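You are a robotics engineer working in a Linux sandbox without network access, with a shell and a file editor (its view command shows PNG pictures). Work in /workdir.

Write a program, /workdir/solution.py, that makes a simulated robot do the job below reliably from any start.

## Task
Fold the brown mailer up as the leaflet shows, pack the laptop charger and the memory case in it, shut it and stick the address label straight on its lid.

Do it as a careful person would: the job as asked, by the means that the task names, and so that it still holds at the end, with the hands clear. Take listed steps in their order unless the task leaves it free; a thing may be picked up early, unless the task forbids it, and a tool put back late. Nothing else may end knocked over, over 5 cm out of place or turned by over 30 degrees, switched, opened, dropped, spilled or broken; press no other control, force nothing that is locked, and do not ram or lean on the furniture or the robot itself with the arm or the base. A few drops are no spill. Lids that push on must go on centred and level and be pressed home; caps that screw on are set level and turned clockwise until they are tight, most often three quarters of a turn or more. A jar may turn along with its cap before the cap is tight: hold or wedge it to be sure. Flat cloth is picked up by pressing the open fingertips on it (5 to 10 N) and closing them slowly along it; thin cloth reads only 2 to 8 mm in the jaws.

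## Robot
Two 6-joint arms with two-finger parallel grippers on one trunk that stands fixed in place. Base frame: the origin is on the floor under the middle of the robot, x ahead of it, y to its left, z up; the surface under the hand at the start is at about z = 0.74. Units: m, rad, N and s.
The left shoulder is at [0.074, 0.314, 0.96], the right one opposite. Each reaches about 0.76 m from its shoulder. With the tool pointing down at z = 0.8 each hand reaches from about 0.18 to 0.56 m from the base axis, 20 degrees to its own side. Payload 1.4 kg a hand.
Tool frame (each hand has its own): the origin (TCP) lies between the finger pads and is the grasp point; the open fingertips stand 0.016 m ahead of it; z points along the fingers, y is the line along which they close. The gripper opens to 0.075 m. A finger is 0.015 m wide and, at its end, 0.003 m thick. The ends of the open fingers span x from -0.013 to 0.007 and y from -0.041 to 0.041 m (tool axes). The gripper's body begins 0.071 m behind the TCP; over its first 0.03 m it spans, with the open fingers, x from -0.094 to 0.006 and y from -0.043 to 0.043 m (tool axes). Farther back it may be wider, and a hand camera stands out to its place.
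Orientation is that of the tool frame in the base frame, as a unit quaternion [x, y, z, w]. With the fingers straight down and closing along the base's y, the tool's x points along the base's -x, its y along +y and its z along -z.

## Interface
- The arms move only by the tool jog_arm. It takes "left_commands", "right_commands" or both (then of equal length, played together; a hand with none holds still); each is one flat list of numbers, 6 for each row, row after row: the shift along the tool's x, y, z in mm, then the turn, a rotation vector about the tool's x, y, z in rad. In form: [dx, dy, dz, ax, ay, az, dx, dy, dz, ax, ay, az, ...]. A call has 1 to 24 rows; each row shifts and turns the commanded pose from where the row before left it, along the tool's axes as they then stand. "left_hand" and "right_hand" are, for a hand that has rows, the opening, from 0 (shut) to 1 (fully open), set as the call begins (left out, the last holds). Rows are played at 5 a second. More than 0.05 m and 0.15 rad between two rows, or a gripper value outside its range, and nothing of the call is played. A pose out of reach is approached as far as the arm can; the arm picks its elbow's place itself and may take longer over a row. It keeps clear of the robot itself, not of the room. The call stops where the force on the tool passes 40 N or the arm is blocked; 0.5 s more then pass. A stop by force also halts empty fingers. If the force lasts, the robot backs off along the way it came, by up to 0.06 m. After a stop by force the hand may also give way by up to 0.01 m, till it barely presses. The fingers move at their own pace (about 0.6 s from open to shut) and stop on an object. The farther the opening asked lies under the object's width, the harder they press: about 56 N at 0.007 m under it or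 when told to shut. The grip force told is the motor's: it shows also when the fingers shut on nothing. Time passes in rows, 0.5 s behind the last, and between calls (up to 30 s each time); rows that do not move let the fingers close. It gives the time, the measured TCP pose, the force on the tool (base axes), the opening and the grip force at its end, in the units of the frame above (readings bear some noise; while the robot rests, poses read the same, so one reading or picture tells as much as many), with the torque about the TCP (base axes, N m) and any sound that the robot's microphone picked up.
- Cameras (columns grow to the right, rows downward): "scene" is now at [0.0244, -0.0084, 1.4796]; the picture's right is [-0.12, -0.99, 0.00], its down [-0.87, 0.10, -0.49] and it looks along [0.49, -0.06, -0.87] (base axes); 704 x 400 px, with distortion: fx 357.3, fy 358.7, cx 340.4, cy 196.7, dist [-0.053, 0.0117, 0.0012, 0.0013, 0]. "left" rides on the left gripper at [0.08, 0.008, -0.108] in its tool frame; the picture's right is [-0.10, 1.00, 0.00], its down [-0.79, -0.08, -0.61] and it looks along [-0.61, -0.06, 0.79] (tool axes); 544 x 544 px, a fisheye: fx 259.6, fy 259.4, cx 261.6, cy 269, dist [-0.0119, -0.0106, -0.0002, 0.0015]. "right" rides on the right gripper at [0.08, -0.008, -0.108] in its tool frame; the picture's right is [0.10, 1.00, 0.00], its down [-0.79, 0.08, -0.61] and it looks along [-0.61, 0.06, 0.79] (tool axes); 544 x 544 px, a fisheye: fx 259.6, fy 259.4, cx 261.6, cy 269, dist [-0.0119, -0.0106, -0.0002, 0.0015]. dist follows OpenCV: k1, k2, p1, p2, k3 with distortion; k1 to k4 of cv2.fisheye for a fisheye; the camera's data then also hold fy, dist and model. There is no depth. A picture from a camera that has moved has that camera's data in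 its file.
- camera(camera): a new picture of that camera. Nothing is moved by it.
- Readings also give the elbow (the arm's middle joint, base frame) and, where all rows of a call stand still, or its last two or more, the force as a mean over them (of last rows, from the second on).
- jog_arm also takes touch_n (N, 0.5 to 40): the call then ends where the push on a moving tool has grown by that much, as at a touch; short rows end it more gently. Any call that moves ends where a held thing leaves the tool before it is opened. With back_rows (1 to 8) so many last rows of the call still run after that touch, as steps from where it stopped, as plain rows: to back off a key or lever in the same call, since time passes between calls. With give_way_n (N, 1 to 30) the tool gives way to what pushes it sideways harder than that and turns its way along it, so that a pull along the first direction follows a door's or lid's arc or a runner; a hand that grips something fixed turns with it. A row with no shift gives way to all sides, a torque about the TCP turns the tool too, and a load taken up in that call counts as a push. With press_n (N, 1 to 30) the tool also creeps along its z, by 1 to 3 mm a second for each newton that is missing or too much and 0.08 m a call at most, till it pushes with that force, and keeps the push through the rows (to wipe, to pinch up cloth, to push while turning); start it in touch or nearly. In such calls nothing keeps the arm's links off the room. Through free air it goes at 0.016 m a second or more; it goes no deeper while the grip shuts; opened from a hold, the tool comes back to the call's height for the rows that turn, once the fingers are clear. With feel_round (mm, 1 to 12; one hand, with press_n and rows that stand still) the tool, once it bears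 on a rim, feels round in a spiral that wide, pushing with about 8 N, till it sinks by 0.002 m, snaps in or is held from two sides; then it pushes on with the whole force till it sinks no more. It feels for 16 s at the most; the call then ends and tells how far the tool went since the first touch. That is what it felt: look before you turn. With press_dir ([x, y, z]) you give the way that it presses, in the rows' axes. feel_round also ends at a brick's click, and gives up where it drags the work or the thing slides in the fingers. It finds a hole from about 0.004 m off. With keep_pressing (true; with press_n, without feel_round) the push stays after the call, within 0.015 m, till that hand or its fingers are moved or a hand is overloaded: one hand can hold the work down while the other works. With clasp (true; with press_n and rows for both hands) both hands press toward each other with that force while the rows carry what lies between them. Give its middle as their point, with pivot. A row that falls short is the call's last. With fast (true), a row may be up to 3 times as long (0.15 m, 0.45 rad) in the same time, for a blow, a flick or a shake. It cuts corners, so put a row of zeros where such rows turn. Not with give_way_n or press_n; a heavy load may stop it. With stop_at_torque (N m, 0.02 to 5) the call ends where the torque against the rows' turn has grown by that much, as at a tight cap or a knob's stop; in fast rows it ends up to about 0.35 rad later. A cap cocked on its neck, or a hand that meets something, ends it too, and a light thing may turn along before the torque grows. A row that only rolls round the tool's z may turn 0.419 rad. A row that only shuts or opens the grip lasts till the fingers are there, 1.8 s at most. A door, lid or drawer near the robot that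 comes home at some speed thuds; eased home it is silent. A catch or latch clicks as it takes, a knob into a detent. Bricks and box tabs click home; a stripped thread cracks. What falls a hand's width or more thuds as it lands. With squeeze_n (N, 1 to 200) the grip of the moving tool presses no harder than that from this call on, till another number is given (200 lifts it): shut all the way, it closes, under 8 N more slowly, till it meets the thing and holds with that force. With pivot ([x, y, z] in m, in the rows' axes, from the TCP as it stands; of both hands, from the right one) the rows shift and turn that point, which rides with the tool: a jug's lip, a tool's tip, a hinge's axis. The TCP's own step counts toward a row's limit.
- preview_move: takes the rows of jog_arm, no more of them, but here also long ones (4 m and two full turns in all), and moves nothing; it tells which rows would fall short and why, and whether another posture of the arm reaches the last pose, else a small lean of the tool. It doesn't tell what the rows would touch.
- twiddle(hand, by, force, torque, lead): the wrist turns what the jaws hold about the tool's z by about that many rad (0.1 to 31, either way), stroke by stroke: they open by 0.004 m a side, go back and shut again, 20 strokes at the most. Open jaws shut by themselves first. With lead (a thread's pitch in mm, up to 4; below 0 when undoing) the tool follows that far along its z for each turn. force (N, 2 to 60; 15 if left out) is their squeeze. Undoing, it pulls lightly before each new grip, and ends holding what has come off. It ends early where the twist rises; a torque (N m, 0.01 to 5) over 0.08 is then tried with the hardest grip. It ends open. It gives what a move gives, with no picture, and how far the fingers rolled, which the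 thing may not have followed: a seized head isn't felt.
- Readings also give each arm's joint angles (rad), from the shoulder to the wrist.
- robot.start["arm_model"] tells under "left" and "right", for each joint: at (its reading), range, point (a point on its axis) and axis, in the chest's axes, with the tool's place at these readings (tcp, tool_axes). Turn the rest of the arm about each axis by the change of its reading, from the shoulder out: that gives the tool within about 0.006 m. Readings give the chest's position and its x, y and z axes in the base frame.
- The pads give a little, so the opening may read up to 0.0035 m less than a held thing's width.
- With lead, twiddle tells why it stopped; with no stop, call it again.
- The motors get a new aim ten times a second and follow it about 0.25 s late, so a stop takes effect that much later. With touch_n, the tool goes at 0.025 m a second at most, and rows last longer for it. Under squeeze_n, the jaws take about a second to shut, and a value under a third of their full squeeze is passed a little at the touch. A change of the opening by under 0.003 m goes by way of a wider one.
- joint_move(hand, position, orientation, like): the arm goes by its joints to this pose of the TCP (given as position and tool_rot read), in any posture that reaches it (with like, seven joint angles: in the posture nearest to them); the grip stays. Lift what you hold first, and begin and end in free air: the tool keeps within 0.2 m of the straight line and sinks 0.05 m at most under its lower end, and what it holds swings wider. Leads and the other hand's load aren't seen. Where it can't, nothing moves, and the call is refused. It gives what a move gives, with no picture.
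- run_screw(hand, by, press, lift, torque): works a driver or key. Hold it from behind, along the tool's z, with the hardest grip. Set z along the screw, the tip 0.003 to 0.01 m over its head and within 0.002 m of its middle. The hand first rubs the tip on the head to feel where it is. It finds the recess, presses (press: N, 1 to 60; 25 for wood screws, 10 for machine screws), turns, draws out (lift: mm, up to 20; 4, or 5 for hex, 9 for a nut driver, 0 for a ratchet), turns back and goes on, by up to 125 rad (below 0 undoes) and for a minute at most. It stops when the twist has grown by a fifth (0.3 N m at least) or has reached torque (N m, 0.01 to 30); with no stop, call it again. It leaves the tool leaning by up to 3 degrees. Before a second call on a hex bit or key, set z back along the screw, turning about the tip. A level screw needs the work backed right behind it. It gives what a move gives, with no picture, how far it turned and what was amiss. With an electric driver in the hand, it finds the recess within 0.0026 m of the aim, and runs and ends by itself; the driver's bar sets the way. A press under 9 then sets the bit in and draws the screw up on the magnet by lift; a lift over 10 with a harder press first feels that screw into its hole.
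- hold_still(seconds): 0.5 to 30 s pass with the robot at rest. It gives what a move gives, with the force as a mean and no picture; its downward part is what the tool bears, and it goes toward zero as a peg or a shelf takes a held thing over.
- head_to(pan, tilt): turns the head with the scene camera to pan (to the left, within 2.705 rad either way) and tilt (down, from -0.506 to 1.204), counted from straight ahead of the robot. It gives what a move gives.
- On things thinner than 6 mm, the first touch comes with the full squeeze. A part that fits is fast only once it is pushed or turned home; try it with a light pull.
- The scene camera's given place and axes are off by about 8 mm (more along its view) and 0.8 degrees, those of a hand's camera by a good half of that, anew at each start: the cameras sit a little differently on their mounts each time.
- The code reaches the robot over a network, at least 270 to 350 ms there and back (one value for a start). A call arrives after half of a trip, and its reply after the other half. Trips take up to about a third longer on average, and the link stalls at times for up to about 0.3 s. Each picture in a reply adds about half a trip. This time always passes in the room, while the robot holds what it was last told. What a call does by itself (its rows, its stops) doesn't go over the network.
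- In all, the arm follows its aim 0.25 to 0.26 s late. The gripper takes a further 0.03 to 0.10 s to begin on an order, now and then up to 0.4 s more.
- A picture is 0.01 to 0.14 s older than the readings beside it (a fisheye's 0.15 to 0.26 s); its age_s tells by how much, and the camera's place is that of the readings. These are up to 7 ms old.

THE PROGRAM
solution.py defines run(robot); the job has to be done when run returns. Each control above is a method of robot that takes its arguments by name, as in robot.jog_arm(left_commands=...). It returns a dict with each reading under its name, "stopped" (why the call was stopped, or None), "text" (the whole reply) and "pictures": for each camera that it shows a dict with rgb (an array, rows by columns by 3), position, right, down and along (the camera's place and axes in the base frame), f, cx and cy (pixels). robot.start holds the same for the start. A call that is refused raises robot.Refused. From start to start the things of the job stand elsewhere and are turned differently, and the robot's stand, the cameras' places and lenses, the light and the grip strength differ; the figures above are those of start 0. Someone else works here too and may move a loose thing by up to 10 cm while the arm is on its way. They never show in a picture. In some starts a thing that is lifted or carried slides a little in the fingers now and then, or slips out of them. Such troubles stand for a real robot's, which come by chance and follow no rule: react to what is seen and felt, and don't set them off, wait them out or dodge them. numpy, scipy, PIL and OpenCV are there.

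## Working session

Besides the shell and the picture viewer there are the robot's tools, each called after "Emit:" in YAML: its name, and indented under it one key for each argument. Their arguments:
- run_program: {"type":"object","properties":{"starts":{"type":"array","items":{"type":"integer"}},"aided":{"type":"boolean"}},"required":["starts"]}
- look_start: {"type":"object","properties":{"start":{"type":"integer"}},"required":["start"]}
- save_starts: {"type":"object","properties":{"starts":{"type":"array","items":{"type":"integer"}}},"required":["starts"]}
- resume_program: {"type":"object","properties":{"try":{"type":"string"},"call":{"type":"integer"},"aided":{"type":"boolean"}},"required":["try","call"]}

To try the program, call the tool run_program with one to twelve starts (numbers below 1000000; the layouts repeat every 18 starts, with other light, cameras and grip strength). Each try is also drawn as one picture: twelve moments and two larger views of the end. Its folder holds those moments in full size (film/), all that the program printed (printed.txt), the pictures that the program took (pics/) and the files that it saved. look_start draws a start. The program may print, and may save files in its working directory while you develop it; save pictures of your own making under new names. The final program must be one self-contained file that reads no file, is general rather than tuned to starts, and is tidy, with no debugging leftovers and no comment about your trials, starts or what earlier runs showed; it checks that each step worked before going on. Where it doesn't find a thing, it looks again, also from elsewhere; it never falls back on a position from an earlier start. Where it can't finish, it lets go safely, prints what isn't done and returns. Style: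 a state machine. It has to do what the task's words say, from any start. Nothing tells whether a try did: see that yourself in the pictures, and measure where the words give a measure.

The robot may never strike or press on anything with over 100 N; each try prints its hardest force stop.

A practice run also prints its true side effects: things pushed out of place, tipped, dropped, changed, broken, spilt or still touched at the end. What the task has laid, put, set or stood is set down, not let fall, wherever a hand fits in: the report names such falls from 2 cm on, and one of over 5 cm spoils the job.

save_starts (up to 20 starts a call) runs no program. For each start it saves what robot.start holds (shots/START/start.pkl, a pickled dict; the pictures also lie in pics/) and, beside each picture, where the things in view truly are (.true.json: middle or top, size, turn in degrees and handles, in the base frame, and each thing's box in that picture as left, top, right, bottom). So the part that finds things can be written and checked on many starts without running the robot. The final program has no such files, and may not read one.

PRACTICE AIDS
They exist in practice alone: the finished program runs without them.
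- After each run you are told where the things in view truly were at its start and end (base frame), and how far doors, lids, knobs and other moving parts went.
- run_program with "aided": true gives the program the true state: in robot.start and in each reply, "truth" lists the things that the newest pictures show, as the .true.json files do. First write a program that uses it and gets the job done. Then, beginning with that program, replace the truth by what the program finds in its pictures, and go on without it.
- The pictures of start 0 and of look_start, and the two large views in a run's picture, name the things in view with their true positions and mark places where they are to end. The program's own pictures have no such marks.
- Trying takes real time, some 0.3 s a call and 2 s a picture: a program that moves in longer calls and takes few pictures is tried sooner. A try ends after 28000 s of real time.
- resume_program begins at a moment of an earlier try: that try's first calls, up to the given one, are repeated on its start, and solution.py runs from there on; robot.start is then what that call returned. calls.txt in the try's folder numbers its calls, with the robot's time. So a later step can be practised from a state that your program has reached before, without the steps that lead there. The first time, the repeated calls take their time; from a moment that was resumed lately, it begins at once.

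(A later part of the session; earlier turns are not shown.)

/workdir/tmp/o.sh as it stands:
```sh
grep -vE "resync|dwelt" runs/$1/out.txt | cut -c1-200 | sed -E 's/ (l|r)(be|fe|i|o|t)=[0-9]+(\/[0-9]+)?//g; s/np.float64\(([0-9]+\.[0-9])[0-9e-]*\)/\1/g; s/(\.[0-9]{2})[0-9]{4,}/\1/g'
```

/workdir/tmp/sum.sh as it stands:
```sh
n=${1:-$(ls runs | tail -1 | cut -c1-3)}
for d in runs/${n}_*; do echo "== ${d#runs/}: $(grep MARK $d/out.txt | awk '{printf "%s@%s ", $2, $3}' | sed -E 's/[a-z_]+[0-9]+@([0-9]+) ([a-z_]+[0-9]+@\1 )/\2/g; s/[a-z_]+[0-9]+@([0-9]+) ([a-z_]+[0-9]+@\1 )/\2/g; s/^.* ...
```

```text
truly, at the start (base frame, m): brown mailer middle [0.312, 0.046, 0.741], turned -92.0 degrees; laptop charger middle [0.317, 0.352, 0.751], turned 79.0 degrees; brown mailer inside top [0.316, 0.046, 0.743], turned -92.0 degrees; memory case middle [0.615, 0.363, 0.748], turned -148.0 degrees; address label middle [0.524, -0.251, 0.815], turned -73.0 degrees; brown mailer right outer wall middle [0.308, -0.084, 0.741], turned to 0.0 degrees (shut 90.0, open 0.0); brown mailer left inner wall middle [0.319, 0.245, 0.741], turned to 0.0 degrees (shut 90.0, open 0.0); brown mailer right front ear middle [0.217, -0.074, 0.741], turned to -0.0 degrees (shut 90.0, open 0.0); brown mailer front wall middle [0.22, 0.049, 0.741], turned to 0.0 degrees (shut 90.0, open 0.0); brown mailer right wall top middle [0.307, -0.119, 0.741], turned to 0.0 degrees (shut 90.0, open 0.0); brown mailer left wall top middle [0.318, 0.211, 0.741], turned to 0.0 degrees (shut 90.0, open 0.0); brown mailer right inner wall middle [0.306, -0.153, 0.741], turned to 0.0 degrees (shut 90.0, open 0.0); brown mailer left outer wall middle [0.316, 0.176, 0.741], turned to 0.0 degrees (shut 90.0, open 0.0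); brown mailer right back ear middle [0.4, -0.079, 0.741], turned to 0.0 degrees (shut 90.0, open 0.0); brown mailer back wall middle [0.406, 0.043, 0.741], turned to -0.0 degrees (shut 90.0, open 0.0); brown mailer left back ear middle [0.408, 0.165, 0.741], turned to 0.0 degrees (shut 90.0, open 0.0)
truly, at the end (base frame, m): brown mailer middle [0.381, 0.075, 0.741], turned -94.0 degrees; laptop charger middle [0.419, 0.091, 0.754], turned -93.0 degrees; brown mailer inside top [0.385, 0.074, 0.743], turned -94.0 degrees; memory case middle [0.373, 0.032, 0.751], turned 107.0 degrees; address label middle [0.524, -0.251, 0.815], turned -73.0 degrees; red plug middle [0.269, 0.565, 0.745], turned -90.0 degrees; new keyboard middle [0.41, -0.515, 0.751], turned 0.0 degrees; brown mailer left lid wing middle [0.457, 0.18, 0.865], turned to 13.3 degrees (shut 90.0, open 0.0); red lead middle [0.42, 0.565, 0.743]; brown mailer left wall top middle [0.386, 0.17, 0.805], turned to 80.6 degrees (shut 90.0, open 0.0); brown mailer left front ear middle [0.349, 0.172, 0.774], turned to 89.5 degrees (shut 90.0, open 0.0); brown mailer left outer wall middle [0.387, 0.173, 0.773], turned to 89.6 degrees (shut 90.0, open 0.0); brown mailer left inner wall middle [0.386, 0.166, 0.775], turned to 98.7 degrees (shut 90.0, open 0.0); retaining cap middle [0.431, -0.646, 0.767], turned -90.0 degrees; yellow plug middle [0.268, 0.675, 0.746], turned -90.0 degrees; brown mailer left back ear middle [0.424, 0.167, 0.774], turned to 89.5 degrees (shut 90.0, open 0.0)
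truly, parts that move: brown mailer right outer wall turns from 90 (shut) to 0 (open) degrees: 0 at the start, -0.2 to 90.6 on the way, 89.6 at the end; brown mailer left inner wall turns from 90 (shut) to 0 (open) degrees: 0 at the start, 0 to 124 on the way, 98.7 at the end; brown mailer right front ear turns from 90 (shut) to 0 (open) degrees: -0 at the start, -8.7 to 159.3 on the way, 89.5 at the end; brown mailer front wall turns from 90 (shut) to 0 (open) degrees: 0 at the start, 0 to 139 on the way, 83.9 at the end; brown mailer right wall top turns from 90 (shut) to 0 (open) degrees: 0 at the start, -1.3 to 83.4 on the way, 81.6 at the end; brown mailer left wall top turns from 90 (shut) to 0 (open) degrees: 0 at the start, -0.8 to 82.2 on the way, 80.6 at the end; brown mailer right inner wall turns from 90 (shut) to 0 (open) degrees: 0 at the start, 0 to 134.2 on the way, 97.7 at the end; brown mailer left outer wall turns from 90 (shut) to 0 (open) degrees: 0 at the start, -0.2 to 91.4 on the way, 89.6 at the end
Stopped: f does not succeed. Not done: f.

start 30: the program ran to its end; ended at 1013 s after 430 calls; force stops 0; side effects: none; picture: runs/075_start30/film.png
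truly, at the start (base frame, m): brown mailer middle [0.325, -0.125, 0.741], turned -83.0 degrees; laptop charger middle [0.367, 0.224, 0.751], turned 43.0 degrees; brown mailer inside top [0.329, -0.125, 0.743], turned -83.0 degrees; memory case middle [0.615, 0.172, 0.748], turned 120.0 degrees; address label middle [0.413, -0.418, 0.815], turned -85.0 degrees; brown mailer left inner wall middle [0.302, 0.072, 0.741], turned to 0.0 degrees (shut 90.0, open 0.0); brown mailer right outer wall middle [0.341, -0.255, 0.741], turned to 0.0 degrees (shut 90.0, open 0.0); brown mailer left wall top middle [0.306, 0.038, 0.741], turned to 0.0 degrees (shut 90.0, open 0.0); brown mailer right wall top middle [0.345, -0.289, 0.741], turned to 0.0 degrees (shut 90.0, open 0.0); brown mailer right front ear middle [0.249, -0.258, 0.741], turned to -0.0 degrees (shut 90.0, open 0.0); brown mailer left outer wall middle [0.31, 0.004, 0.741], turned to 0.0 degrees (shut 90.0, open 0.0); brown mailer right back ear middle [0.431, -0.236, 0.741], turned to 0.0 degrees (shut 90.0, open 0.0); brown mailer right inner wall middle [0.349, -0.323, 0.741], turned to 0.0 degrees (shut 90.0, open 0.0); brown mailer left back ear middle [0.402, 0.007, 0.741], turned to 0.0 degrees (shut 90.0, open 0.0); brown mailer front wall middle [0.233, -0.136, 0.741], turned to 0.0 degrees (shut 90.0, open 0.0); brown mailer back wall middle [0.418, -0.114, 0.741], turned to -0.0 degrees (shut 90.0, open 0.0)
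truly, at the end (base frame, m): brown mailer middle [0.38, 0.03, 0.741], turned -91.0 degrees; laptop charger middle [0.416, 0.048, 0.754], turned -89.0 degrees; brown mailer inside top [0.384, 0.03, 0.743], turned -91.0 degrees; memory case middle [0.375, -0.01, 0.751], turned 101.0 degrees; address label middle [0.413, -0.418, 0.815], turned -85.0 degrees; red plug middle [0.269, 0.415, 0.745], turned -90.0 degrees; label feeder middle [0.438, -0.415, 0.777], turned -85.0 degrees; yellow plug middle [0.268, 0.525, 0.746], turned -90.0 degrees; red lead middle [0.42, 0.415, 0.743]; orange plug middle [0.27, 0.58, 0.744], turned -90.0 degrees; yellow lead middle [0.42, 0.525, 0.743]; orange lead middle [0.42, 0.578, 0.743]; brown mailer left lid wing middle [0.45, 0.139, 0.865], turned to 12.4 degrees (shut 90.0, open 0.0); brown mailer left wall top middle [0.381, 0.125, 0.805], turned to 78.9 degrees (shut 90.0, open 0.0); brown mailer left front ear middle [0.344, 0.126, 0.775], turned to 89.5 degrees (shut 90.0, open 0.0); new keyboard middle [0.41, -0.665, 0.751], turned 0.0 degrees
truly, parts that move: brown mailer left inner wall turns from 90 (shut) to 0 (open) degrees: 0 at the start, -0.1 to 121.4 on the way, 100.3 at the end; brown mailer right outer wall turns from 90 (shut) to 0 (open) degrees: 0 at the start, -0.1 to 90.8 on the way, 89.6 at the end; brown mailer left wall top turns from 90 (shut) to 0 (open) degrees: 0 at the start, -1.7 to 80.7 on the way, 78.9 at the end; brown mailer right wall top turns from 90 (shut) to 0 (open) degrees: 0 at the start, -2 to 80.2 on the way, 78.5 at the end; brown mailer right front ear turns from 90 (shut) to 0 (open) degrees: -0 at the start, -3.6 to 160.7 on the way, 89.5 at the end; brown mailer left outer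 wall turns from 90 (shut) to 0 (open) degrees: 0 at the start, -0.1 to 92 on the way, 89.6 at the end; brown mailer right back ear turns from 90 (shut) to 0 (open) degrees: 0 at the start, -0.9 to 161.5 on the way, 89.5 at the end; brown mailer right inner wall turns from 90 (shut) to 0 (open) degrees: 0 at the start, 0 to 132.1 on the way, 100.7 at the end
Stopped: f does not succeed. Not done: f.

start 31: the program ran to its end; ended at 1106 s after 492 calls; force stops 0; side effects: none; picture: runs/075_start31/film.png
truly, at the start (base frame, m): brown mailer middle [0.391, 0.05, 0.741], turned -77.0 degrees; laptop charger middle [0.37, 0.407, 0.751], turned 101.0 degrees; brown mailer inside top [0.395, 0.051, 0.743], turned -77.0 degrees; memory case middle [0.533, 0.315, 0.748], turned -70.0 degrees; address label middle [0.536, -0.323, 0.815], turned -64.0 degrees; brown mailer right front ear middle [0.328, -0.089, 0.741], turned to -0.0 degrees (shut 90.0, open 0.0); brown mailer front wall middle [0.3, 0.03, 0.741], turned to 0.0 degrees (shut 90.0, open 0.0); brown mailer right outer wall middle [0.419, -0.077, 0.741], turned to 0.0 degrees (shut 90.0, open 0.0); brown mailer right wall top middle [0.427, -0.111, 0.741], turned to 0.0 degrees (shut 90.0, open 0.0); brown mailer right inner wall middle [0.435, -0.144, 0.741], turned to 0.0 degrees (shut 90.0, open 0.0); brown mailer left inner wall middle [0.347, 0.245, 0.741], turned to 0.0 degrees (shut 90.0, open 0.0); brown mailer left wall top middle [0.354, 0.211, 0.741], turned to 0.0 degrees (shut 90.0, open 0.0); brown mailer left front ear middle [0.274, 0.149, 0.741], turned to -0.0 degrees (shut 90.0, open 0.0); brown mailer left outer wall middle [0.362, 0.177, 0.741], turned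 to 0.0 degrees (shut 90.0, open 0.0); brown mailer right back ear middle [0.507, -0.049, 0.741], turned to 0.0 degrees (shut 90.0, open 0.0); brown mailer left back ear middle [0.453, 0.19, 0.741], turned to 0.0 degrees (shut 90.0, open 0.0)
truly, at the end (base frame, m): brown mailer middle [0.45, 0.046, 0.741], turned -68.0 degrees; laptop charger middle [0.479, 0.071, 0.754], turned 112.0 degrees; brown mailer inside top [0.453, 0.048, 0.743], turned -68.0 degrees; memory case middle [0.448, 0.0, 0.751], turned -62.0 degrees; address label middle [0.536, -0.323, 0.815], turned -64.0 degrees; red plug middle [0.319, 0.565, 0.745], turned -90.0 degrees; new keyboard middle [0.46, -0.515, 0.751], turned 0.0 degrees; red lead middle [0.47, 0.565, 0.743]; yellow plug middle [0.318, 0.675, 0.746], turned -90.0 degrees; brown mailer left wall top middle [0.414, 0.135, 0.805], turned to 77.2 degrees (shut 90.0, open 0.0); brown mailer left lid wing middle [0.418, 0.126, 0.821], turned to 93.3 degrees (shut 90.0, open 0.0); label feeder middle [0.56, -0.311, 0.777], turned -64.0 degrees; retaining cap middle [0.481, -0.646, 0.767], turned -90.0 degrees; brown mailer left outer wall middle [0.413, 0.138, 0.773], turned to 89.7 degrees (shut 90.0, open 0.0); brown mailer left inner wall middle [0.416, 0.131, 0.775], turned to 102.0 degrees (shut 90.0, open 0.0); brown mailer left back ear middle [0.447, 0.148, 0.773], turned to 89.5 degrees (shut 90.0, open 0.0)
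truly, parts that move: brown mailer right front ear turns from 90 (shut) to 0 (open) degrees: -0 at the start, -10.5 to 163.7 on the way, 89.5 at the end; brown mailer front wall turns from 90 (shut) to 0 (open) degrees: 0 at the start, 0 to 139.9 on the way, 84.4 at the end; brown mailer right outer wall turns from 90 (shut) to 0 (open) degrees: 0 at the start, -0.2 to 90.9 on the way, 89.6 at the end; brown mailer right wall top turns from 90 (shut) to 0 (open) degrees: 0 at the start, -0.2 to 81.3 on the way, 78 at the end; brown mailer right inner wall turns from 90 (shut) to 0 (open) degrees: 0 at the start, 0 to 132.3 on the way, 101 at the end; brown mailer left inner wall turns from 90 (shut) to 0 (open) degrees: 0 at the start, 0 to 128.1 on the way, 102 at the end; brown mailer left wall top turns from 90 (shut) to 0 (open) degrees: 0 at the start, -1.3 to 80.3 on the way, 77.2 at the end; brown mailer left front ear turns from 90 (shut) to 0 (open) degrees: -0 at the start, -10.5 to 158.3 on the way, 89.5 at the end
Stopped: shutting does not succeed. Not done: shutting; taking the label; sticking the label on; rubbing the label down; f.

start 33: the program ran to its end; ended at 1202 s after 520 calls; force stops 0; side effects: none; picture: runs/075_start33/film.png
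truly, at the start (base frame, m): brown mailer middle [0.346, -0.087, 0.741], turned -104.0 degrees; laptop charger middle [0.339, 0.267, 0.751], turned -154.0 degrees; brown mailer inside top [0.35, -0.088, 0.743], turned -104.0 degrees; memory case middle [0.3, 0.357, 0.748], turned 176.0 degrees; address label middle [0.425, -0.426, 0.815], turned -72.0 degrees; brown mailer right outer wall middle [0.315, -0.213, 0.741], turned to 0.0 degrees (shut 90.0, open 0.0); brown mailer left front ear middle [0.286, 0.054, 0.741], turned to -0.0 degrees (shut 90.0, open 0.0); brown mailer left inner wall middle [0.394, 0.106, 0.741], turned to 0.0 degrees (shut 90.0, open 0.0); brown mailer left wall top middle [0.386, 0.073, 0.741], turned to 0.0 degrees (shut 90.0, open 0.0); brown mailer right back ear middle [0.406, -0.228, 0.741], turned to 0.0 degrees (shut 90.0, open 0.0); brown mailer right wall top middle [0.307, -0.247, 0.741], turned to 0.0 degrees (shut 90.0, open 0.0); brown mailer left outer wall middle [0.377, 0.039, 0.741], turned to 0.0 degrees (shut 90.0, open 0.0); brown mailer right inner wall middle [0.299, -0.281, 0.741], turned to 0.0 degrees (shut 90.0, open 0.0); brown mailer back wall middle [0.437, -0.109, 0.741], turned to -0.0 degrees (shut 90.0, open 0.0); brown mailer right front ear middle [0.228, -0.184, 0.741], turned to -0.0 degrees (shut 90.0, open 0.0); brown mailer front wall middle [0.256, -0.065, 0.741], turned to 0.0 degrees (shut 90.0, open 0.0)
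truly, at the end (base frame, m): brown mailer middle [0.417, 0.04, 0.741], turned -60.0 degrees; memory case middle [0.419, 0.005, 0.751], turned 117.0 degrees; address label middle [0.43, 0.027, 0.803], turned -60.0 degrees; red plug middle [0.269, 0.465, 0.745], turned -90.0 degrees; label feeder middle [0.45, -0.417, 0.777], turned -72.0 degrees; red lead middle [0.42, 0.465, 0.743]; yellow plug middle [0.268, 0.575, 0.746], turned -90.0 degrees; orange plug middle [0.27, 0.63, 0.744], turned -90.0 degrees; yellow lead middle [0.42, 0.575, 0.743]; new keyboard middle [0.41, -0.615, 0.751], turned 0.0 degrees; orange lead middle [0.42, 0.628, 0.743]; brown mailer left wall top middle [0.37, 0.122, 0.805], turned to 78.4 degrees (shut 90.0, open 0.0); brown mailer left outer wall middle [0.368, 0.125, 0.773], turned to 89.6 degrees (shut 90.0, open 0.0); brown mailer left inner wall middle [0.372, 0.119, 0.775], turned to 100.8 degrees (shut 90.0, open 0.0); brown mailer left lid wing middle [0.382, 0.118, 0.778], turned to 93.6 degrees (shut 90.0, open 0.0); red plug middle [0.572, 0.465, 0.745], turned -90.0 degrees
truly, parts that move: brown mailer right outer wall turns from 90 (shut) to 0 (open) degrees: 0 at the start, -0.2 to 90.5 on the way, 89.6 at the end; brown mailer left front ear turns from 90 (shut) to 0 (open) degrees: -0 at the start, -9.6 to 159.4 on the way, 89.5 at the end; brown mailer left inner wall turns from 90 (shut) to 0 (open) degrees: 0 at the start, 0 to 125.6 on the way, 100.8 at the end; brown mailer left wall top turns from 90 (shut) to 0 (open) degrees: 0 at the start, -2.1 to 81.8 on the way, 78.4 at the end; brown mailer right back ear turns from 90 (shut) to 0 (open) degrees: 0 at the start, -0.9 to 160.2 on the way, 89.5 at the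 end; brown mailer right wall top turns from 90 (shut) to 0 (open) degrees: 0 at the start, -1.3 to 81.1 on the way, 77.5 at the end; brown mailer left outer wall turns from 90 (shut) to 0 (open) degrees: 0 at the start, -0.1 to 91.2 on the way, 89.6 at the end; brown mailer right inner wall turns from 90 (shut) to 0 (open) degrees: 0 at the start, 0 to 126.2 on the way, 101.7 at the end
The mailer is folded, packed, shut and labelled.

start 34: the program ran to its end; ended at 961 s after 414 calls; force stops 0; side effects: none; picture: runs/075_start34/film.png
truly, at the start (base frame, m): brown mailer middle [0.334, -0.023, 0.741], turned -93.0 degrees; laptop charger middle [0.292, 0.352, 0.751], turned -82.0 degrees; brown mailer inside top [0.338, -0.023, 0.743], turned -93.0 degrees; memory case middle [0.493, 0.331, 0.748], turned -21.0 degrees; address label middle [0.476, -0.287, 0.815], turned -76.0 degrees; brown mailer left inner wall middle [0.345, 0.176, 0.741], turned to 0.0 degrees (shut 90.0, open 0.0); brown mailer right outer wall middle [0.327, -0.153, 0.741], turned to 0.0 degrees (shut 90.0, open 0.0); brown mailer left wall top middle [0.343, 0.142, 0.741], turned to 0.0 degrees (shut 90.0, open 0.0); brown mailer front wall middle [0.241, -0.018, 0.741], turned to 0.0 degrees (shut 90.0, open 0.0); brown mailer right front ear middle [0.236, -0.14, 0.741], turned to -0.0 degrees (shut 90.0, open 0.0); brown mailer right wall top middle [0.325, -0.187, 0.741], turned to 0.0 degrees (shut 90.0, open 0.0); brown mailer right back ear middle [0.419, -0.15, 0.741], turned to 0.0 degrees (shut 90.0, open 0.0); brown mailer back wall middle [0.427, -0.028, 0.741], turned to -0.0 degrees (shut 90.0, open 0.0); brown mailer left outer wall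 middle [0.341, 0.107, 0.741], turned to 0.0 degrees (shut 90.0, open 0.0); brown mailer right inner wall middle [0.323, -0.222, 0.741], turned to 0.0 degrees (shut 90.0, open 0.0); brown mailer left front ear middle [0.249, 0.104, 0.741], turned to -0.0 degrees (shut 90.0, open 0.0)
truly, at the end (base frame, m): brown mailer middle [0.362, 0.06, 0.741], turned -91.0 degrees; laptop charger middle [0.396, 0.073, 0.754], turned -88.0 degrees; brown mailer inside top [0.366, 0.06, 0.743], turned -91.0 degrees; memory case middle [0.348, 0.021, 0.751], turned -88.0 degrees; address label middle [0.476, -0.287, 0.815], turned -76.0 degrees; red plug middle [0.269, 0.515, 0.745], turned -90.0 degrees; red lead middle [0.42, 0.515, 0.743]; brown mailer left lid wing middle [0.423, 0.169, 0.865], turned to 12.6 degrees (shut 90.0, open 0.0); new keyboard middle [0.41, -0.565, 0.751], turned 0.0 degrees; yellow plug middle [0.268, 0.625, 0.746], turned -90.0 degrees; brown mailer left wall top middle [0.363, 0.155, 0.805], turned to 81.1 degrees (shut 90.0, open 0.0); label feeder middle [0.501, -0.281, 0.777], turned -76.0 degrees; brown mailer left front ear middle [0.326, 0.156, 0.774], turned to 89.5 degrees (shut 90.0, open 0.0); brown mailer left outer wall middle [0.364, 0.158, 0.773], turned to 89.6 degrees (shut 90.0, open 0.0); yellow lead middle [0.42, 0.625, 0.743]; brown mailer left inner wall middle [0.363, 0.151, 0.775], turned to 98.2 degrees (shut 90.0, open 0.0)
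truly, parts that move: brown mailer left inner wall turns from 90 (shut) to 0 (open) degrees: 0 at the start, -0.1 to 123.1 on the way, 98.2 at the end; brown mailer right outer wall turns from 90 (shut) to 0 (open) degrees: 0 at the start, -0.2 to 90.4 on the way, 89.6 at the end; brown mailer left wall top turns from 90 (shut) to 0 (open) degrees: 0 at the start, -0.1 to 83.3 on the way, 81.1 at the end; brown mailer front wall turns from 90 (shut) to 0 (open) degrees: 0 at the start, 0 to 140.3 on the way, 84.1 at the end; brown mailer right front ear turns from 90 (shut) to 0 (open) degrees: -0 at the start, -11.3 to 159.2 on the way, 89.5 at the end; brown mailer right wall top turns from 90 (shut) to 0 (open) degrees: 0 at the start, -0.5 to 88.6 on the way, 81.2 at the end; brown mailer right back ear turns from 90 (shut) to 0 (open) degrees: 0 at the start, -1 to 158.1 on the way, 89.5 at the end; brown mailer back wall turns from 90 (shut) to 0 (open) degrees: -0 at the start, -0.1 to 141 on the way, 84.8 at the end
Stopped: f does not succeed. Not done: f.

start 35: the program ran to its end; ended at 1112 s after 477 calls; force stops 0; side effects: none; picture: runs/075_start35/film.png
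truly, at the start (base frame, m): brown mailer middle [0.356, -0.06, 0.741], turned -108.0 degrees; laptop charger middle [0.618, 0.205, 0.751], turned -58.0 degrees; brown mailer inside top [0.359, -0.061, 0.743], turned -108.0 degrees; memory case middle [0.37, 0.271, 0.748], turned -109.0 degrees; address label middle [0.496, -0.39, 0.815], turned -64.0 degrees; brown mailer left inner wall middle [0.418, 0.129, 0.741], turned to 0.0 degrees (shut 90.0, open 0.0); brown mailer left wall top middle [0.407, 0.097, 0.741], turned to 0.0 degrees (shut 90.0, open 0.0); brown mailer left front ear middle [0.307, 0.085, 0.741], turned to -0.0 degrees (shut 90.0, open 0.0); brown mailer left outer wall middle [0.396, 0.064, 0.741], turned to 0.0 degrees (shut 90.0, open 0.0); brown mailer right outer wall middle [0.315, -0.183, 0.741], turned to 0.0 degrees (shut 90.0, open 0.0); brown mailer right front ear middle [0.23, -0.147, 0.741], turned to -0.0 degrees (shut 90.0, open 0.0); brown mailer right wall top middle [0.304, -0.216, 0.741], turned to 0.0 degrees (shut 90.0, open 0.0); brown mailer front wall middle [0.268, -0.03, 0.741], turned to 0.0 degrees (shut 90.0, open 0.0); brown mailer right inner wall middle [0.293, -0.249, 0.741], turned to 0.0 degrees (shut 90.0, open 0.0); brown mailer right back ear middle [0.404, -0.205, 0.741], turned to 0.0 degrees (shut 90.0, open 0.0); brown mailer back wall middle [0.444, -0.089, 0.741], turned to -0.0 degrees (shut 90.0, open 0.0)
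truly, at the end (base frame, m): memory case middle [0.418, -0.002, 0.751], turned 119.0 degrees; address label middle [0.433, 0.019, 0.804], turned -61.0 degrees; red plug middle [0.269, 0.465, 0.745], turned -90.0 degrees; red lead middle [0.42, 0.465, 0.743]; yellow plug middle [0.268, 0.575, 0.746], turned -90.0 degrees; yellow lead middle [0.42, 0.575, 0.743]; label feeder middle [0.519, -0.379, 0.777], turned -64.0 degrees; orange plug middle [0.27, 0.63, 0.744], turned -90.0 degrees; new keyboard middle [0.41, -0.615, 0.751], turned 0.0 degrees; orange lead middle [0.42, 0.628, 0.743]; brown mailer left wall top middle [0.377, 0.117, 0.805], turned to 80.5 degrees (shut 90.0, open 0.0); brown mailer left outer wall middle [0.375, 0.12, 0.773], turned to 89.6 degrees (shut 90.0, open 0.0); red plug middle [0.572, 0.465, 0.745], turned -90.0 degrees; brown mailer left inner wall middle [0.379, 0.114, 0.775], turned to 98.8 degrees (shut 90.0, open 0.0); brown mailer left lid wing middle [0.383, 0.11, 0.779], turned to 93.6 degrees (shut 90.0, open 0.0); brown mailer left front ear middle [0.344, 0.1, 0.774], turned to 89.5 degrees (shut 90.0, open 0.0)
truly, parts that move: brown mailer left inner wall turns from 90 (shut) to 0 (open) degrees: 0 at the start, 0 to 123.2 on the way, 98.8 at the end; brown mailer left wall top turns from 90 (shut) to 0 (open) degrees: 0 at the start, -1.6 to 82.1 on the way, 80.5 at the end; brown mailer left front ear turns from 90 (shut) to 0 (open) degrees: -0 at the start, -3.6 to 155.9 on the way, 89.5 at the end; brown mailer left outer wall turns from 90 (shut) to 0 (open) degrees: 0 at the start, -0.2 to 92.5 on the way, 89.6 at the end; brown mailer right outer wall turns from 90 (shut) to 0 (open) degrees: 0 at the start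, -0.2 to 90.4 on the way, 89.6 at the end; brown mailer right front ear turns from 90 (shut) to 0 (open) degrees: -0 at the start, -3.6 to 159.9 on the way, 89.5 at the end; brown mailer right wall top turns from 90 (shut) to 0 (open) degrees: 0 at the start, -0.2 to 80.2 on the way, 79.2 at the end; brown mailer front wall turns from 90 (shut) to 0 (open) degrees: 0 at the start, 0 to 136.4 on the way, 83.9 at the end
The mailer is folded, packed, shut and labelled.
```

```bash
cd /workdir; for s in 18 34 31; do echo == $s; bash tmp/o.sh 075_start$s | sed -n '/MARK fallback1/,$p' | grep -v MISS | cut -c1-190 | head -$([ $s = 31 ] && echo 95 || echo 24); done
```

```text
== 18
MARK fallback1 276 t 649.9 03:27:39
#279 lid held l(71,84,128)F(0,-2,0)w2 B=84 F=84 L=-9 lw=5 |366,18,-90
#281 flap held r(50,101,206)F(-0,3,2)w2 B=84 F=84 L=-8 T=5 lw=5 |368,18,-90
#283 flap bent r(62,88,211)F(2,1,11)w28 l(51,135,135)F(-0,-6,-5)w18 B=84 F=84 L=9 T=40 lw=14 |405,29,-105 tilt8
#286 flap done r(80,40,280)F(2,-7,-3)w40 l(66,87,135)F(-1,-1,0)w2 B=84 F=84 L=-6 T=5 lw=5 |367,21,-92 tilt2
#287 over r(36,103,246)F(4,-7,-4)w62 B=84 F=84 L=-6 T=5 lw=5 |367,21,-92 tilt2
#289 flap 55 [-0.6 -0.  -0.5] r(25,104,210)F(2,-5,-2)w62 l(66,87,135)F(0,-1,1)w2 B=84 F=84 L=-6 T=5 lw=5 |367,21,-92 tilt2
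#290 flap 85 [  5.3  -1.9 -17.1] r(30,88,175)F(-5,11,1)w62 l(66,87,135)F(-1,-1,-0)w2 B=84 F=84 L=-6 T=5 lw=5 |367,21,-92 tilt2
#291 flap 110 [ 5.8  5.6 -5.1] r(31,92,170)F(-0,1,5)w60 l(66,87,135)F(-0,-2,1)w2 B=84 F=84 L=-7 T=5 lw=5 |367,21,-92 tilt2
#293 flap 128 [ 4.8 13.6  5.6] r(30,96,170)F(2,4,9)w48 l(67,86,135)F(0,-2,0)w2 B=84 F=84 L=-7 T=5 lw=5 |367,21,-92 tilt2
#294 flap 145 [ 4.8 20.5 14.6] r(30,101,169)F(0,5,10)w32 l(67,86,135)F(1,-2,0)w2 B=84 F=84 L=-7 T=5 lw=5 |366,22,-92 tilt2
#296 flap 160 [ 4.5 14.5 23. ] r(30,95,169)F(1,6,11)w19 l(67,88,134)F(1,-2,-0)w2 B=84 F=84 L=-6 T=6 lw=6 |368,23,-93 tilt2
#297 flat r(29,90,170)F(2,-0,9)w3 l(68,89,134)F(1,-2,1)w2 B=84 F=84 L=-2 T=4 lw=5 |369,23,-93 tilt3
#300 flap 150 [ 2.6  5.3 18.9] r(28,87,169)F(1,0,5)w30 l(69,87,134)F(0,-2,1)w2 B=84 F=84 L=-4 T=4 lw=5 |365,23,-91 tilt4
#301 flap 120 [4.8 0.  1.4] r(30,84,169)F(4,-8,-2)w54 l(69,87,134)F(0,-1,1)w2 B=84 F=84 L=-4 T=5 lw=5 |365,23,-90 tilt4
#302 flap 92 [3.7 2.2 0.3] r(29,91,188)F(4,-10,-3)w62 l(69,87,134)F(0,-2,0)w2 B=84 F=84 L=-5 T=5 lw=5 |365,23,-90 tilt4
#303 flattened r(232,-39,170)F(0,0,2)w62 B=84 F=84 L=-6 T=4 lw=5 |366,23,-91 tilt3
#308 look q0.91 |367,22,-91 err-0,0,-0.2 F=83 B=83 T=4 lw=14/14
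MARK fallback2 308 t 715.5 03:30:28
#311 lid held l(73,75,127)F(-1,-0,0)w2 B=84 F=84 T=5 lw=4 |367,22,-91
#313 flap held r(50,82,208)F(-0,1,2)w2 B=84 F=84 T=4 lw=4 |367,22,-91
#315 flap bent r(57,69,212)F(3,-0,12)w28 l(58,124,136)F(1,-5,-6)w12 B=84 F=84 L=15 T=26 lw=13 |417,32,-106 tilt4
#318 flap done r(80,40,279)F(1,-4,-2)w40 l(69,75,130)F(-1,-1,0)w2 B=85 F=84 T=4 lw=5 |367,24,-93
#319 over r(35,79,246)F(-2,4,2)w62 B=85 F=84 T=4 lw=5 |367,24,-93
== 34
MARK fallback1 279 t 670.2 03:27:54
#282 lid held l(71,83,127)F(-0,1,-0)w2 B=84 F=84 L=-8 lw=5 |359,53,-90
#284 flap held r(48,98,205)F(0,-0,-0)w2 B=84 F=84 L=-8 T=4 lw=5 |359,53,-90
#287 flap bent r(50,68,176)F(0,-1,2)w0 l(71,89,129)F(-1,-4,0)w2 B=84 F=84 L=-6 lw=4 |368,55,-90
#290 flap done r(80,40,280)F(2,-6,-4)w40 l(71,88,129)F(-1,-1,-1)w2 B=84 F=84 L=-6 lw=4 |367,55,-90
#291 over r(33,100,247)F(-4,7,4)w62 B=84 F=84 L=-6 lw=4 |367,55,-90
#293 flap 55 [-1.9  0.8  0.1] r(24,102,211)F(-4,8,2)w62 l(71,88,129)F(-0,-1,-0)w2 B=84 F=84 L=-6 lw=4 |367,55,-90
#294 flap 85 [  4.9  -1.2 -18.9] r(30,86,173)F(-4,9,1)w62 l(71,88,129)F(-0,-0,-1)w2 B=84 F=84 L=-6 lw=4 |367,55,-90
#295 flap 110 [ 3.6  6.6 -5.6] r(29,90,170)F(-0,2,6)w60 l(71,88,129)F(-0,-1,-0)w2 B=84 F=84 L=-6 lw=4 |367,55,-90
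#297 flap 128 [ 2.8 12.8  5.6] r(28,93,169)F(-2,9,10)w48 l(71,88,129)F(1,0,-1)w2 B=84 F=84 L=-6 T=2 lw=4 |366,55,-90
#298 flap 145 [ 1.9 19.2 14.9] r(27,98,169)F(1,3,9)w32 l(71,87,129)F(1,-1,0)w2 B=84 F=84 L=-6 T=4 lw=4 |365,56,-90
#300 flap 160 [ 1.9 19.1 22.2] r(27,98,169)F(1,2,9)w18 l(72,86,129)F(1,-1,-0)w2 B=84 F=84 L=-6 T=4 lw=5 |364,57,-90
#301 flat r(26,92,170)F(1,3,9)w2 l(72,89,128)F(1,-3,1)w2 B=84 F=84 L=-3 T=2 lw=4 |366,57,-91
#304 flap 150 [ 1.2 11.4 17.7] r(27,91,168)F(1,3,5)w30 l(72,86,128)F(0,-2,0)w2 B=84 F=84 L=-6 T=-3 lw=4 |364,56,-90
#305 flap 120 [3.7 3.5 0.9] r(29,85,169)F(5,-9,-2)w54 l(72,85,128)F(-1,-1,1)w2 B=84 F=84 L=-7 lw=4 |363,56,-89
#306 flap 92 [0.1 1.5 0.2] r(25,87,188)F(3,-9,-3)w62 l(72,85,128)F(0,-1,0)w2 B=84 F=84 L=-7 lw=4 |363,56,-89
#307 flattened r(230,-40,171)F(-1,2,1)w62 B=84 F=84 L=-7 lw=4 |363,56,-89
#312 look q0.92 |365,56,-90 err-0,1,0.2 F=83 B=84 lw=17/13
MARK fallback2 312 t 739.5 03:30:45
#315 lid held l(73,76,127)F(-0,0,-1)w2 B=84 F=84 L=-2 lw=4 |364,56,-90
#317 flap held r(50,85,210)F(0,-1,-0)w2 B=84 F=84 lw=4 |364,56,-90
#320 flap bent r(49,55,180)F(1,-0,-3)w0 l(70,81,130)F(0,2,1)w2 B=84 F=84 T=3 lw=4 |372,56,-90
#323 flap done r(79,39,281)F(3,-5,-3)w40 l(70,81,130)F(-1,-0,-0)w2 B=84 F=84 T=3 lw=4 |372,56,-90
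#324 over r(32,78,247)F(5,-8,-5)w62 B=84 F=84 T=3 lw=4 |372,56,-90
== 31
MARK fallback1 305 t 718.2 03:29:32
#308 lid held l(72,88,127)F(0,0,-0)w2 B=84 F=84 L=-13 lw=5 |363,19,-90
#310 flap held r(48,108,205)F(-1,3,2)w2 B=84 F=84 L=-12 T=7 lw=5 |362,20,-91
#312 flap bent r(53,82,187)F(4,-2,1)w3 l(65,117,139)F(3,-1,-2)w2 B=84 F=84 T=90 lw=4 |403,28,-94 tilt3
#315 flap done r(77,35,268)F(2,-5,-2)w40 l(71,102,138)F(1,-1,2)w2 B=84 F=84 L=-7 T=50 lw=4 |381,30,-91 tilt4
#316 over r(32,109,234)F(2,-4,-1)w62 B=84 F=84 L=-8 T=50 lw=4 |381,30,-91 tilt4
#318 flap 55 [ -3.6  -5.6 -11.4] r(22,108,198)F(2,-3,-0)w62 l(70,101,138)F(2,-0,1)w2 B=84 F=84 L=-8 T=50 lw=4 |380,29,-91 tilt4
#319 flap 85 [  1.4  -7.3 -28.5] r(26,92,163)F(-4,11,1)w62 l(70,101,138)F(2,0,1)w2 B=84 F=84 L=-8 T=50 lw=4 |380,29,-91 tilt4
#320 flap 110 [  2.4  -7.4 -25.2] r(28,86,149)F(-1,2,4)w60 l(70,101,138)F(1,-1,1)w2 B=84 F=84 L=-8 T=54 lw=4 |380,29,-91 tilt4
#322 flap 128 [  1.4  -3.4 -16.9] r(27,86,146)F(-1,3,6)w48 l(69,101,138)F(1,-0,1)w2 B=84 F=84 L=-8 T=60 lw=4 |380,29,-91 tilt4
#323 flap 145 [ 1.8  1.8 -6.9] r(27,88,147)F(2,2,10)w42 l(69,101,138)F(1,-0,1)w2 B=84 F=84 L=-8 T=60 lw=4 |379,29,-91 tilt4
#325 flap 160 [0.9 7.7 5.8] r(26,94,152)F(2,-1,10)w38 l(69,102,138)F(2,0,-0)w2 B=84 F=84 L=-8 T=53 lw=5 |380,30,-92 tilt4
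#326 flat r(21,116,166)F(4,2,10)w34 l(70,102,137)F(3,0,-0)w2 B=84 F=84 L=-8 T=26 lw=5 |380,30,-92 tilt3
#329 flap 150 [-3.9 28.  15. ] r(21,115,167)F(2,3,7)w34 l(70,100,137)F(2,-0,1)w2 B=84 F=84 L=-8 T=25 lw=5 |377,31,-92 tilt3
#330 flap 120 [  0.9  -2.1 -11. ] r(26,89,158)F(2,-3,-2)w54 l(70,99,137)F(1,-1,1)w2 B=84 F=84 L=-8 T=46 lw=4 |375,29,-91 tilt4
#331 flap 92 [ -1.4  -3.4 -10.2] r(23,94,178)F(2,-1,-1)w61 l(70,99,137)F(1,-0,1)w2 B=84 F=84 L=-8 T=46 lw=4 |375,29,-91 tilt4
#332 flattened r(229,-42,158)F(-1,3,2)w61 B=84 F=84 L=-8 T=46 lw=4 |375,29,-91 tilt4
#337 look q0.89 |381,25,-97 err-1,-0,-0.0 F=83 B=84 T=73 lw=14/12
MARK fallback2 337 t 787.1 03:32:21
MARK wings1 337 t 787.1 03:32:21
#342 wall held r(59,-63,43)F(3,-1,14)w2 B=84 F=84 T=46 lw=12 |362,19,-91
#344 wing held l(113,72,129)F(-1,2,-0)w2 B=84 F=84 T=46 lw=16 |362,20,-91
#346 wing bent l(66,60,156)F(9,-1,10)w14 B=84 F=84 L=-5 T=37 lw=86 |363,19,-91 tilt8
#349 wing done l(153,16,204)F(-2,4,1)w40 B=84 F=84 L=-2 T=37 lw=43 |363,19,-91
#351 look q0.90 |362,20,-91 err-1,-1,0.0 F=83/84 B=86/84 L=-4/-2 T=69 lw=46
#353 beside l(150,85,136)F(1,3,-0)w56 B=84 F=84 L=-2 T=37 lw=43 |363,19,-91
#355 square l(94,79,138)F(3,2,-1)w56 B=84 F=84 L=5 T=43 lw=78 |364,19,-91
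#360 flat l(54,80,140)F(1,-2,1)w7 B=84 F=84 T=25 lw=172 |366,17,-93
#363 flattened l(231,-40,172)F(0,4,1)w56 B=84 F=84 L=-2 T=36 lw=113 |366,17,-92
#368 look q0.88 |366,17,-92 err0,0,-0.5 F=83 B=87 L=-9 T=68 lw=94/94
MARK wings2 368 t 856.4 03:35:46
#373 wall held l(62,-63,44)F(1,-3,13)w2 B=84 F=84 T=36 lw=94 |360,20,-90
#375 wing held r(111,77,126)F(0,1,0)w2 B=84 F=84 T=36 lw=94 |361,20,-90
#377 wing bent r(80,57,130)F(4,-1,-1)w2 B=84 F=84 L=-4 T=6 lw=94 rw=106 |360,23,-91
#380 wing done r(155,16,201)F(-1,3,0)w40 B=84 F=84 T=6 lw=94 rw=53 |362,24,-90
#382 look q0.84 |363,23,-90 err1,0,0.0 F=83/84 B=85/84 L=-16/-1! T=76 lw=91/94 rw=67
#384 beside r(149,104,137)F(2,5,0)w56 B=84 F=84 T=6 lw=94 rw=53 |363,24,-90
#386 square r(92,95,140)F(2,-5,-1)w56 B=84 F=84 L=2 T=23 lw=94 rw=68 |365,25,-89
#391 flat r(57,100,128)F(1,-0,0)w0 B=84 F=84 T=24 lw=94 rw=79 |373,34,-84
#394 flattened r(230,-39,170)F(0,2,2)w56 B=88 F=84 T=24 lw=93 rw=79 |369,29,-88
#399 look q0.89 |368,30,-88 err-1,-0,-0.8 F=83 B=87 L=-4 T=68 lw=93/93 rw=83
MARK wings3 399 t 926.0 03:39:04
#404 wall held l(63,-61,44)F(1,-3,11)w2 B=88 F=84 T=24 lw=93 rw=79 |363,23,-89
#406 look q0.83 |363,23,-88 err0,0,0.5 F=83/84 B=90/88 L=-9/1! T=64 lw=93/93 rw=83
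#408 beside r(150,87,136)F(2,4,-0)w56 B=88 F=84 T=24 lw=93 rw=79 |363,23,-89
#410 square r(90,77,139)F(2,4,-1)w56 B=88 F=84 L=2 T=24 lw=93 rw=92 |363,23,-89
#415 flat r(52,74,139)F(1,-3,2)w7 B=88 F=84 L=-6 T=12 lw=93 rw=172 |365,25,-88
#418 flattened r(230,-39,170)F(0,3,0)w56 B=88 F=84 L=-2 T=23 lw=93 rw=123 |365,25,-88
#423 look q0.89 |365,25,-88 err-0,-0,-0.0 F=83 B=90 L=-14 T=65 lw=92/93 rw=95
MARK wings4 423 t 976.3 03:41:35
MARK shut1 423 t 976.3 03:41:35
#426 rim [ 98.  -21.9  79.5] l(95,-22,84)F(1,-1,-0)w71 B=88 F=84 T=23 lw=93 rw=95 |365,25,-88
#427 rim [ 98.1 -21.5  73.6] l(95,-21,78)F(1,1,0)w71 B=88 F=84 T=23 lw=93 rw=95 |365,25,-88
#428 rim [ 96.  -21.4  66.4] l(93,-21,71)F(1,-1,3)w71 B=88 F=84 T=23 lw=93 rw=95 |365,25,-88
#429 rim held [ 96.3 -55.4  64. ] [104.8  14.   62.5] l(98,-20,67)F(-2,1,13)w70 B=88 F=84 T=23 lw=93 rw=95 |365,25,-88
#430 behind r(-7,117,153)F(4,-6,-2)w0 B=88 F=84 T=23 lw=93 rw=95 |365,25,-88
#431 lid 70 r(-9,41,163)F(-3,7,0)w0 l(97,-21,67)F(-1,1,15)w70 B=91 F=84 L=11 T=31 lw=93 rw=95 |365,25,-88
#432 lid bent r(-12,-14,120)F(-2,6,1)w0 l(97,-21,67)F(-0,-0,14)w70 B=91 F=84 L=54 T=31 lw=93 rw=95 |365,25,-88
#433 lid done r(-7,57,231)F(0,-1,-1)w0 B=91 F=84 L=26 T=31 lw=93 rw=95 |365,25,-88
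#434 above r(-19,-8,182)F(1,-2,-1)w55 B=91 F=84 L=31 T=37 lw=93 rw=95 |365,25,-88
#436 (62, 85) [ 0.5 -4.2  5.2] r(-19,-14,162)F(-0,2,2)w49 B=91 F=84 L=39 T=44 lw=93 rw=95 |365,25,-88
#437 (54, 92) [ 0.6 -7.3  2.2] r(-19,-24,140)F(1,-1,5)w54 B=91 F=84 L=50 T=44 lw=93 rw=95 |365,25,-88
#438 (47, 100) [  0.6 -12.   -1.9] r(-19,-30,119)F(-3,1,4)w58 B=91 F=84 L=59 T=54 lw=93 rw=95 |365,25,-88
#439 (40, 106) [  1.2 -13.6  -3.6] r(-19,-34,104)F(-2,-3,2)w58 B=91 F=84 L=67 T=60 lw=93 rw=95 |365,25,-88
#440 (32, 107) [ 2.4 -4.2 -2.5] r(-17,-30,94)F(-1,-4,2)w58 B=91 F=84 L=75 T=62 lw=93 rw=94 |372,28,-84
#441 (25, 105) [ 2.9 -1.5 -2. ] r(-17,-31,84)F(-0,-5,2)w59 B=91 F=84 L=82 T=61 lw=93 rw=94 |372,28,-84
#442 (20, 104, 33) [ 2.7 -0.5 -0.3] r(-17,-32,83)F(1,-7,1)w55 B=91 F=84 L=82 T=60 lw=93 rw=94 |372,28,-84
#443 (16, 102, 25) [ 2.8  1.7 -1.1] r(-17,-31,80)F(0,-5,2)w53 B=91 F=85 L=83 T=58 lw=93 rw=94 |374,28,-84
#444 eased r(-14,-38,73)F(0,-1,1)w64 B=91 F=85 L=86 T=35 lw=93 rw=93 |374,28,-84
#447 down r(-15,-42,74)F(2,-2,3)w75 B=91 F=85 L=88 T=34 lw=93 rw=91 |375,28,-84
#449 shut r(-15,-42,68)F(2,-2,11)w75 B=91 F=85 L=91 T=12 lw=93 rw=91 |375,28,-84
#451 off r(-11,-42,128)F(3,-3,-2)w75 B=91 F=85 L=64 T=27 lw=93 rw=91 |375,28,-84
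#454 look q0.99 |376,29,-84 err-1,1,0.0 F=87 B=89 L=91 T=90 lw=92/93 rw=95
MARK shut2 454 t 1030.3 03:43:58
MARK fetch_label1 454 t 1030.3 03:43:58
  addres 538,-325,-64 err[ 1.7 -1.8] 0 z0.815 t0
camera 180 32
#460 look q0.97 |448,46,-68 err0,-0,0.0 F=83 B=87 L=59 T=23 lw=97/93 rw=95
MARK shut3 460 t 1049.3 03:44:34
#463 rim [ 98.5 -20.7  79.8] l(96,-20,84)F(-1,-0,0)w70 B=88 F=85 L=56 T=34 lw=93 rw=91 |448,46,-68
#464 rim [ 97.4 -20.7  72.7] l(95,-20,77)F(1,1,1)w70 B=88 F=85 L=56 T=34 lw=93 rw=91 |448,46,-68
#465 rim [ 95.6 -20.8  66.1] l(93,-21,70)F(-0,2,1)w70 B=88 F=85 L=56 T=34 lw=93 rw=91 |448,46,-68
#466 rim held [ 94.4 -55.4  63.2] [103.   14.1  62. ] l(96,-20,67)F(2,-1,16)w70 B=88 F=85 L=56 T=34 lw=93 rw=91 |448,46,-68
#467 above r(-22,-35,128)F(1,-2,2)w75 B=88 F=85 L=62 T=36 lw=93 rw=91 |448,46,-68
#469 (62, 85) [  0.2 -34.7 -54.7] r(-19,-34,105)F(-1,2,2)w70 B=88 F=85 L=73 T=36 lw=93 rw=91 |448,46,-68
#470 (54, 92) [  0.3 -22.2 -42.8] r(-19,-33,99)F(2,-5,-0)w66 B=88 F=85 L=77 T=37 lw=93 rw=91 |448,46,-68
#471 (47, 100) [  0.5 -10.  -23.8] r(-19,-27,103)F(-1,6,-0)w62 B=88 F=85 L=78 T=37 lw=93 rw=91 |448,46,-68
#472 (40, 106) [  0.2  -3.7 -10.9] r(-19,-25,101)F(0,-0,-0)w58 B=88 F=85 L=80 T=34 lw=93 rw=91 |448,46,-68
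#473 (32, 107) [-1.3  5.4  1.3] r(-21,-21,99)F(-1,3,2)w58 B=87 F=85 L=83 T=34 lw=93 rw=91 |448,46,-68
#474 (25, 105) [-2.1 10.4  6.9] r(-21,-20,95)F(-2,3,0)w58 B=87 F=85 L=86 T=34 lw=93 rw=91 |448,46,-68
#475 (20, 104, 33) [-0.3  8.7  5.2] r(-20,-23,89)F(0,-3,1)w55 B=87 F=85 L=88 T=34 lw=93 rw=91 |448,46,-68
#476 (16, 102, 25) [-0.8  7.4  5. ] r(-20,-25,87)F(0,-3,3)w53 B=87 F=85 L=88 T=34 lw=93 rw=91 |448,46,-68
#477 eased r(-18,-40,73)F(1,-3,2)w64 B=87 F=84 L=88 T=27 lw=93 rw=90 |448,46,-68
#480 down r(-17,-45,72)F(1,-3,4)w75 B=87 F=84 L=89 T=28 lw=93 rw=90 |450,46,-68
#482 shut r(-18,-46,69)F(0,-1,10)w75 B=87 F=84 L=90 T=11 lw=93 rw=90 |450,46,-68
```

```bash
cd /workdir && bash tmp/sum.sh 075 | cut -c1-600
```

```text
== 075_start18: nick_strips1@74 nick_strips2@82 nick_wing1@90 nick_front1@98 nick_front2@106 back_wall1@114 front_wall1@131 ears1@146 side_wall1@166 ears3@200 side_wall2@213 pack1@252 pack2@263 pack3@274 fallback1@276 fallback2@308 fallback3@340 fallback4@372 
<run_path>.Trouble: f does not succeed
== 075_start21: nick_strips1@87 nick_strips2@103 nick_wing1@111 nick_front1@119 nick_front2@135 back_wall1@143 front_wall1@160 ears1@175 side_wall1@195 ears3@228 side_wall2@251 pack1@278 pack2@299 pack3@310 fallback1@312 fallback2@344 fallback3@386 fallback4@418 
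<run_path>.Trouble: f does not succeed
== 075_start23: nick_strips1@94 nick_strips2@110 nick_wing1@118 nick_front1@126 nick_front2@142 nick_front3@150 back_wall1@158 front_wall1@175 ears1@190 side_wall1@210 ears3@244 side_wall2@257 pack1@288 pack2@299 pack3@310 fallback1@312 fallback2@345 fallback3@378 fallback4@411 
<run_path>.Trouble: f does not succeed
== 075_start24: nick_strips1@84 nick_strips2@100 nick_strips3@108 nick_wing1@116 nick_front1@124 nick_front2@140 back_wall1@148 front_wall1@165 ears1@180 side_wall1@200 ears3@232 side_wall2@255 pack1@288 pack2@309 pack3@320 fallback1@322 fallback2@354 fallback3@387 fallback4@419 
<run_path>.Trouble: f does not succeed
== 075_start25: nick_strips1@83 nick_strips2@99 nick_wing1@107 nick_front1@115 nick_front2@131 back_wall1@139 front_wall1@156 ears1@171 side_wall1@191 ears3@226 side_wall2@239 pack1@271 pack2@282 pack3@293 ab_wings1@295 ab_wings2@325 old_flap1@356 shut1@373 fetch_label1@406 fetch_label2@412 fetch_label3@418 stick_label1@432 rub_down1@447 
== 075_start26: nick_strips1@84 nick_strips2@100 nick_wing1@108 nick_front1@116 nick_front2@132 back_wall1@140 front_wall1@157 ears1@172 side_wall1@192 ears3@224 side_wall2@237 pack1@277 pack2@288 pack3@299 fallback1@301 fallback2@333 fallback3@365 fallback4@397 
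<run_path>.Trouble: f does not succeed
== 075_start28: nick_strips1@76 nick_strips2@92 nick_wing1@100 nick_wing2@108 nick_front1@116 nick_front2@124 back_wall1@132 front_wall1@149 ears1@164 side_wall1@184 ears3@217 side_wall2@230 pack1@261 pack2@272 pack3@283 fallback1@285 fallback2@318 fallback3@350 fallback4@383 
<run_path>.Trouble: f does not succeed
== 075_start30: nick_strips1@74 nick_strips2@98 nick_wing1@106 nick_front1@114 nick_front2@130 back_wall1@138 front_wall1@155 ears1@170 side_wall1@190 ears3@225 side_wall2@238 pack1@269 pack2@280 pack3@291 fallback1@293 fallback2@326 fallback3@359 fallback4@392 
<run_path>.Trouble: f does not succeed
== 075_start31: nick_strips1@76 nick_strips2@84 nick_strips3@92 nick_wing1@100 nick_front1@108 nick_front2@116 back_wall1@124 front_wall1@141 ears1@156 side_wall1@176 ears3@209 side_wall2@222 pack1@267 pack2@281 pack3@292 pack4@303 fallback1@305 wings1@337 wings2@368 wings3@399 shut1@423 fetch_label1@454 shut3@460 
<run_path>.Trouble: shutting does not succeed
== 075_start33: nick_strips1@74 nick_strips2@90 nick_strips3@106 nick_wing1@114 nick_front1@122 nick_front2@138 back_wall1@146 front_wall1@163 ears1@178 side_wall1@198 ears3@232 side_wall2@245 pack1@275 pack2@296 pack3@307 ab_wings1@309 ab_wings2@339 old_flap1@370 shut1@387 shut2@420 fetch_label1@449 fetch_label2@456 fetch_label3@462 stick_label1@477 rub_down1@493 
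== 075_start34: nick_strips1@61 nick_strips2@77 nick_wing1@85 nick_front1@93 nick_front2@101 back_wall1@109 front_wall1@126 ears1@141 side_wall1@161 ears3@193 side_wall2@216 pack1@245 pack2@266 pack3@277 fallback1@279 fallback2@312 fallback3@345 fallback4@377 
<run_path>.Trouble: f does not succeed
== 075_start35: nick_strips1@76 nick_strips2@92 nick_wing1@100 nick_front1@108 nick_front2@124 nick_front3@132 back_wall1@140 front_wall1@157 ears1@172 side_wall1@192 ears3@227 side_wall2@240 pack1@278 pack2@289 pack3@300 ab_wings1@302 ab_wings2@332 old_flap1@363 shut1@380 fetch_label1@413 fetch_label2@419 stick_label1@434 rub_down1@450 
```

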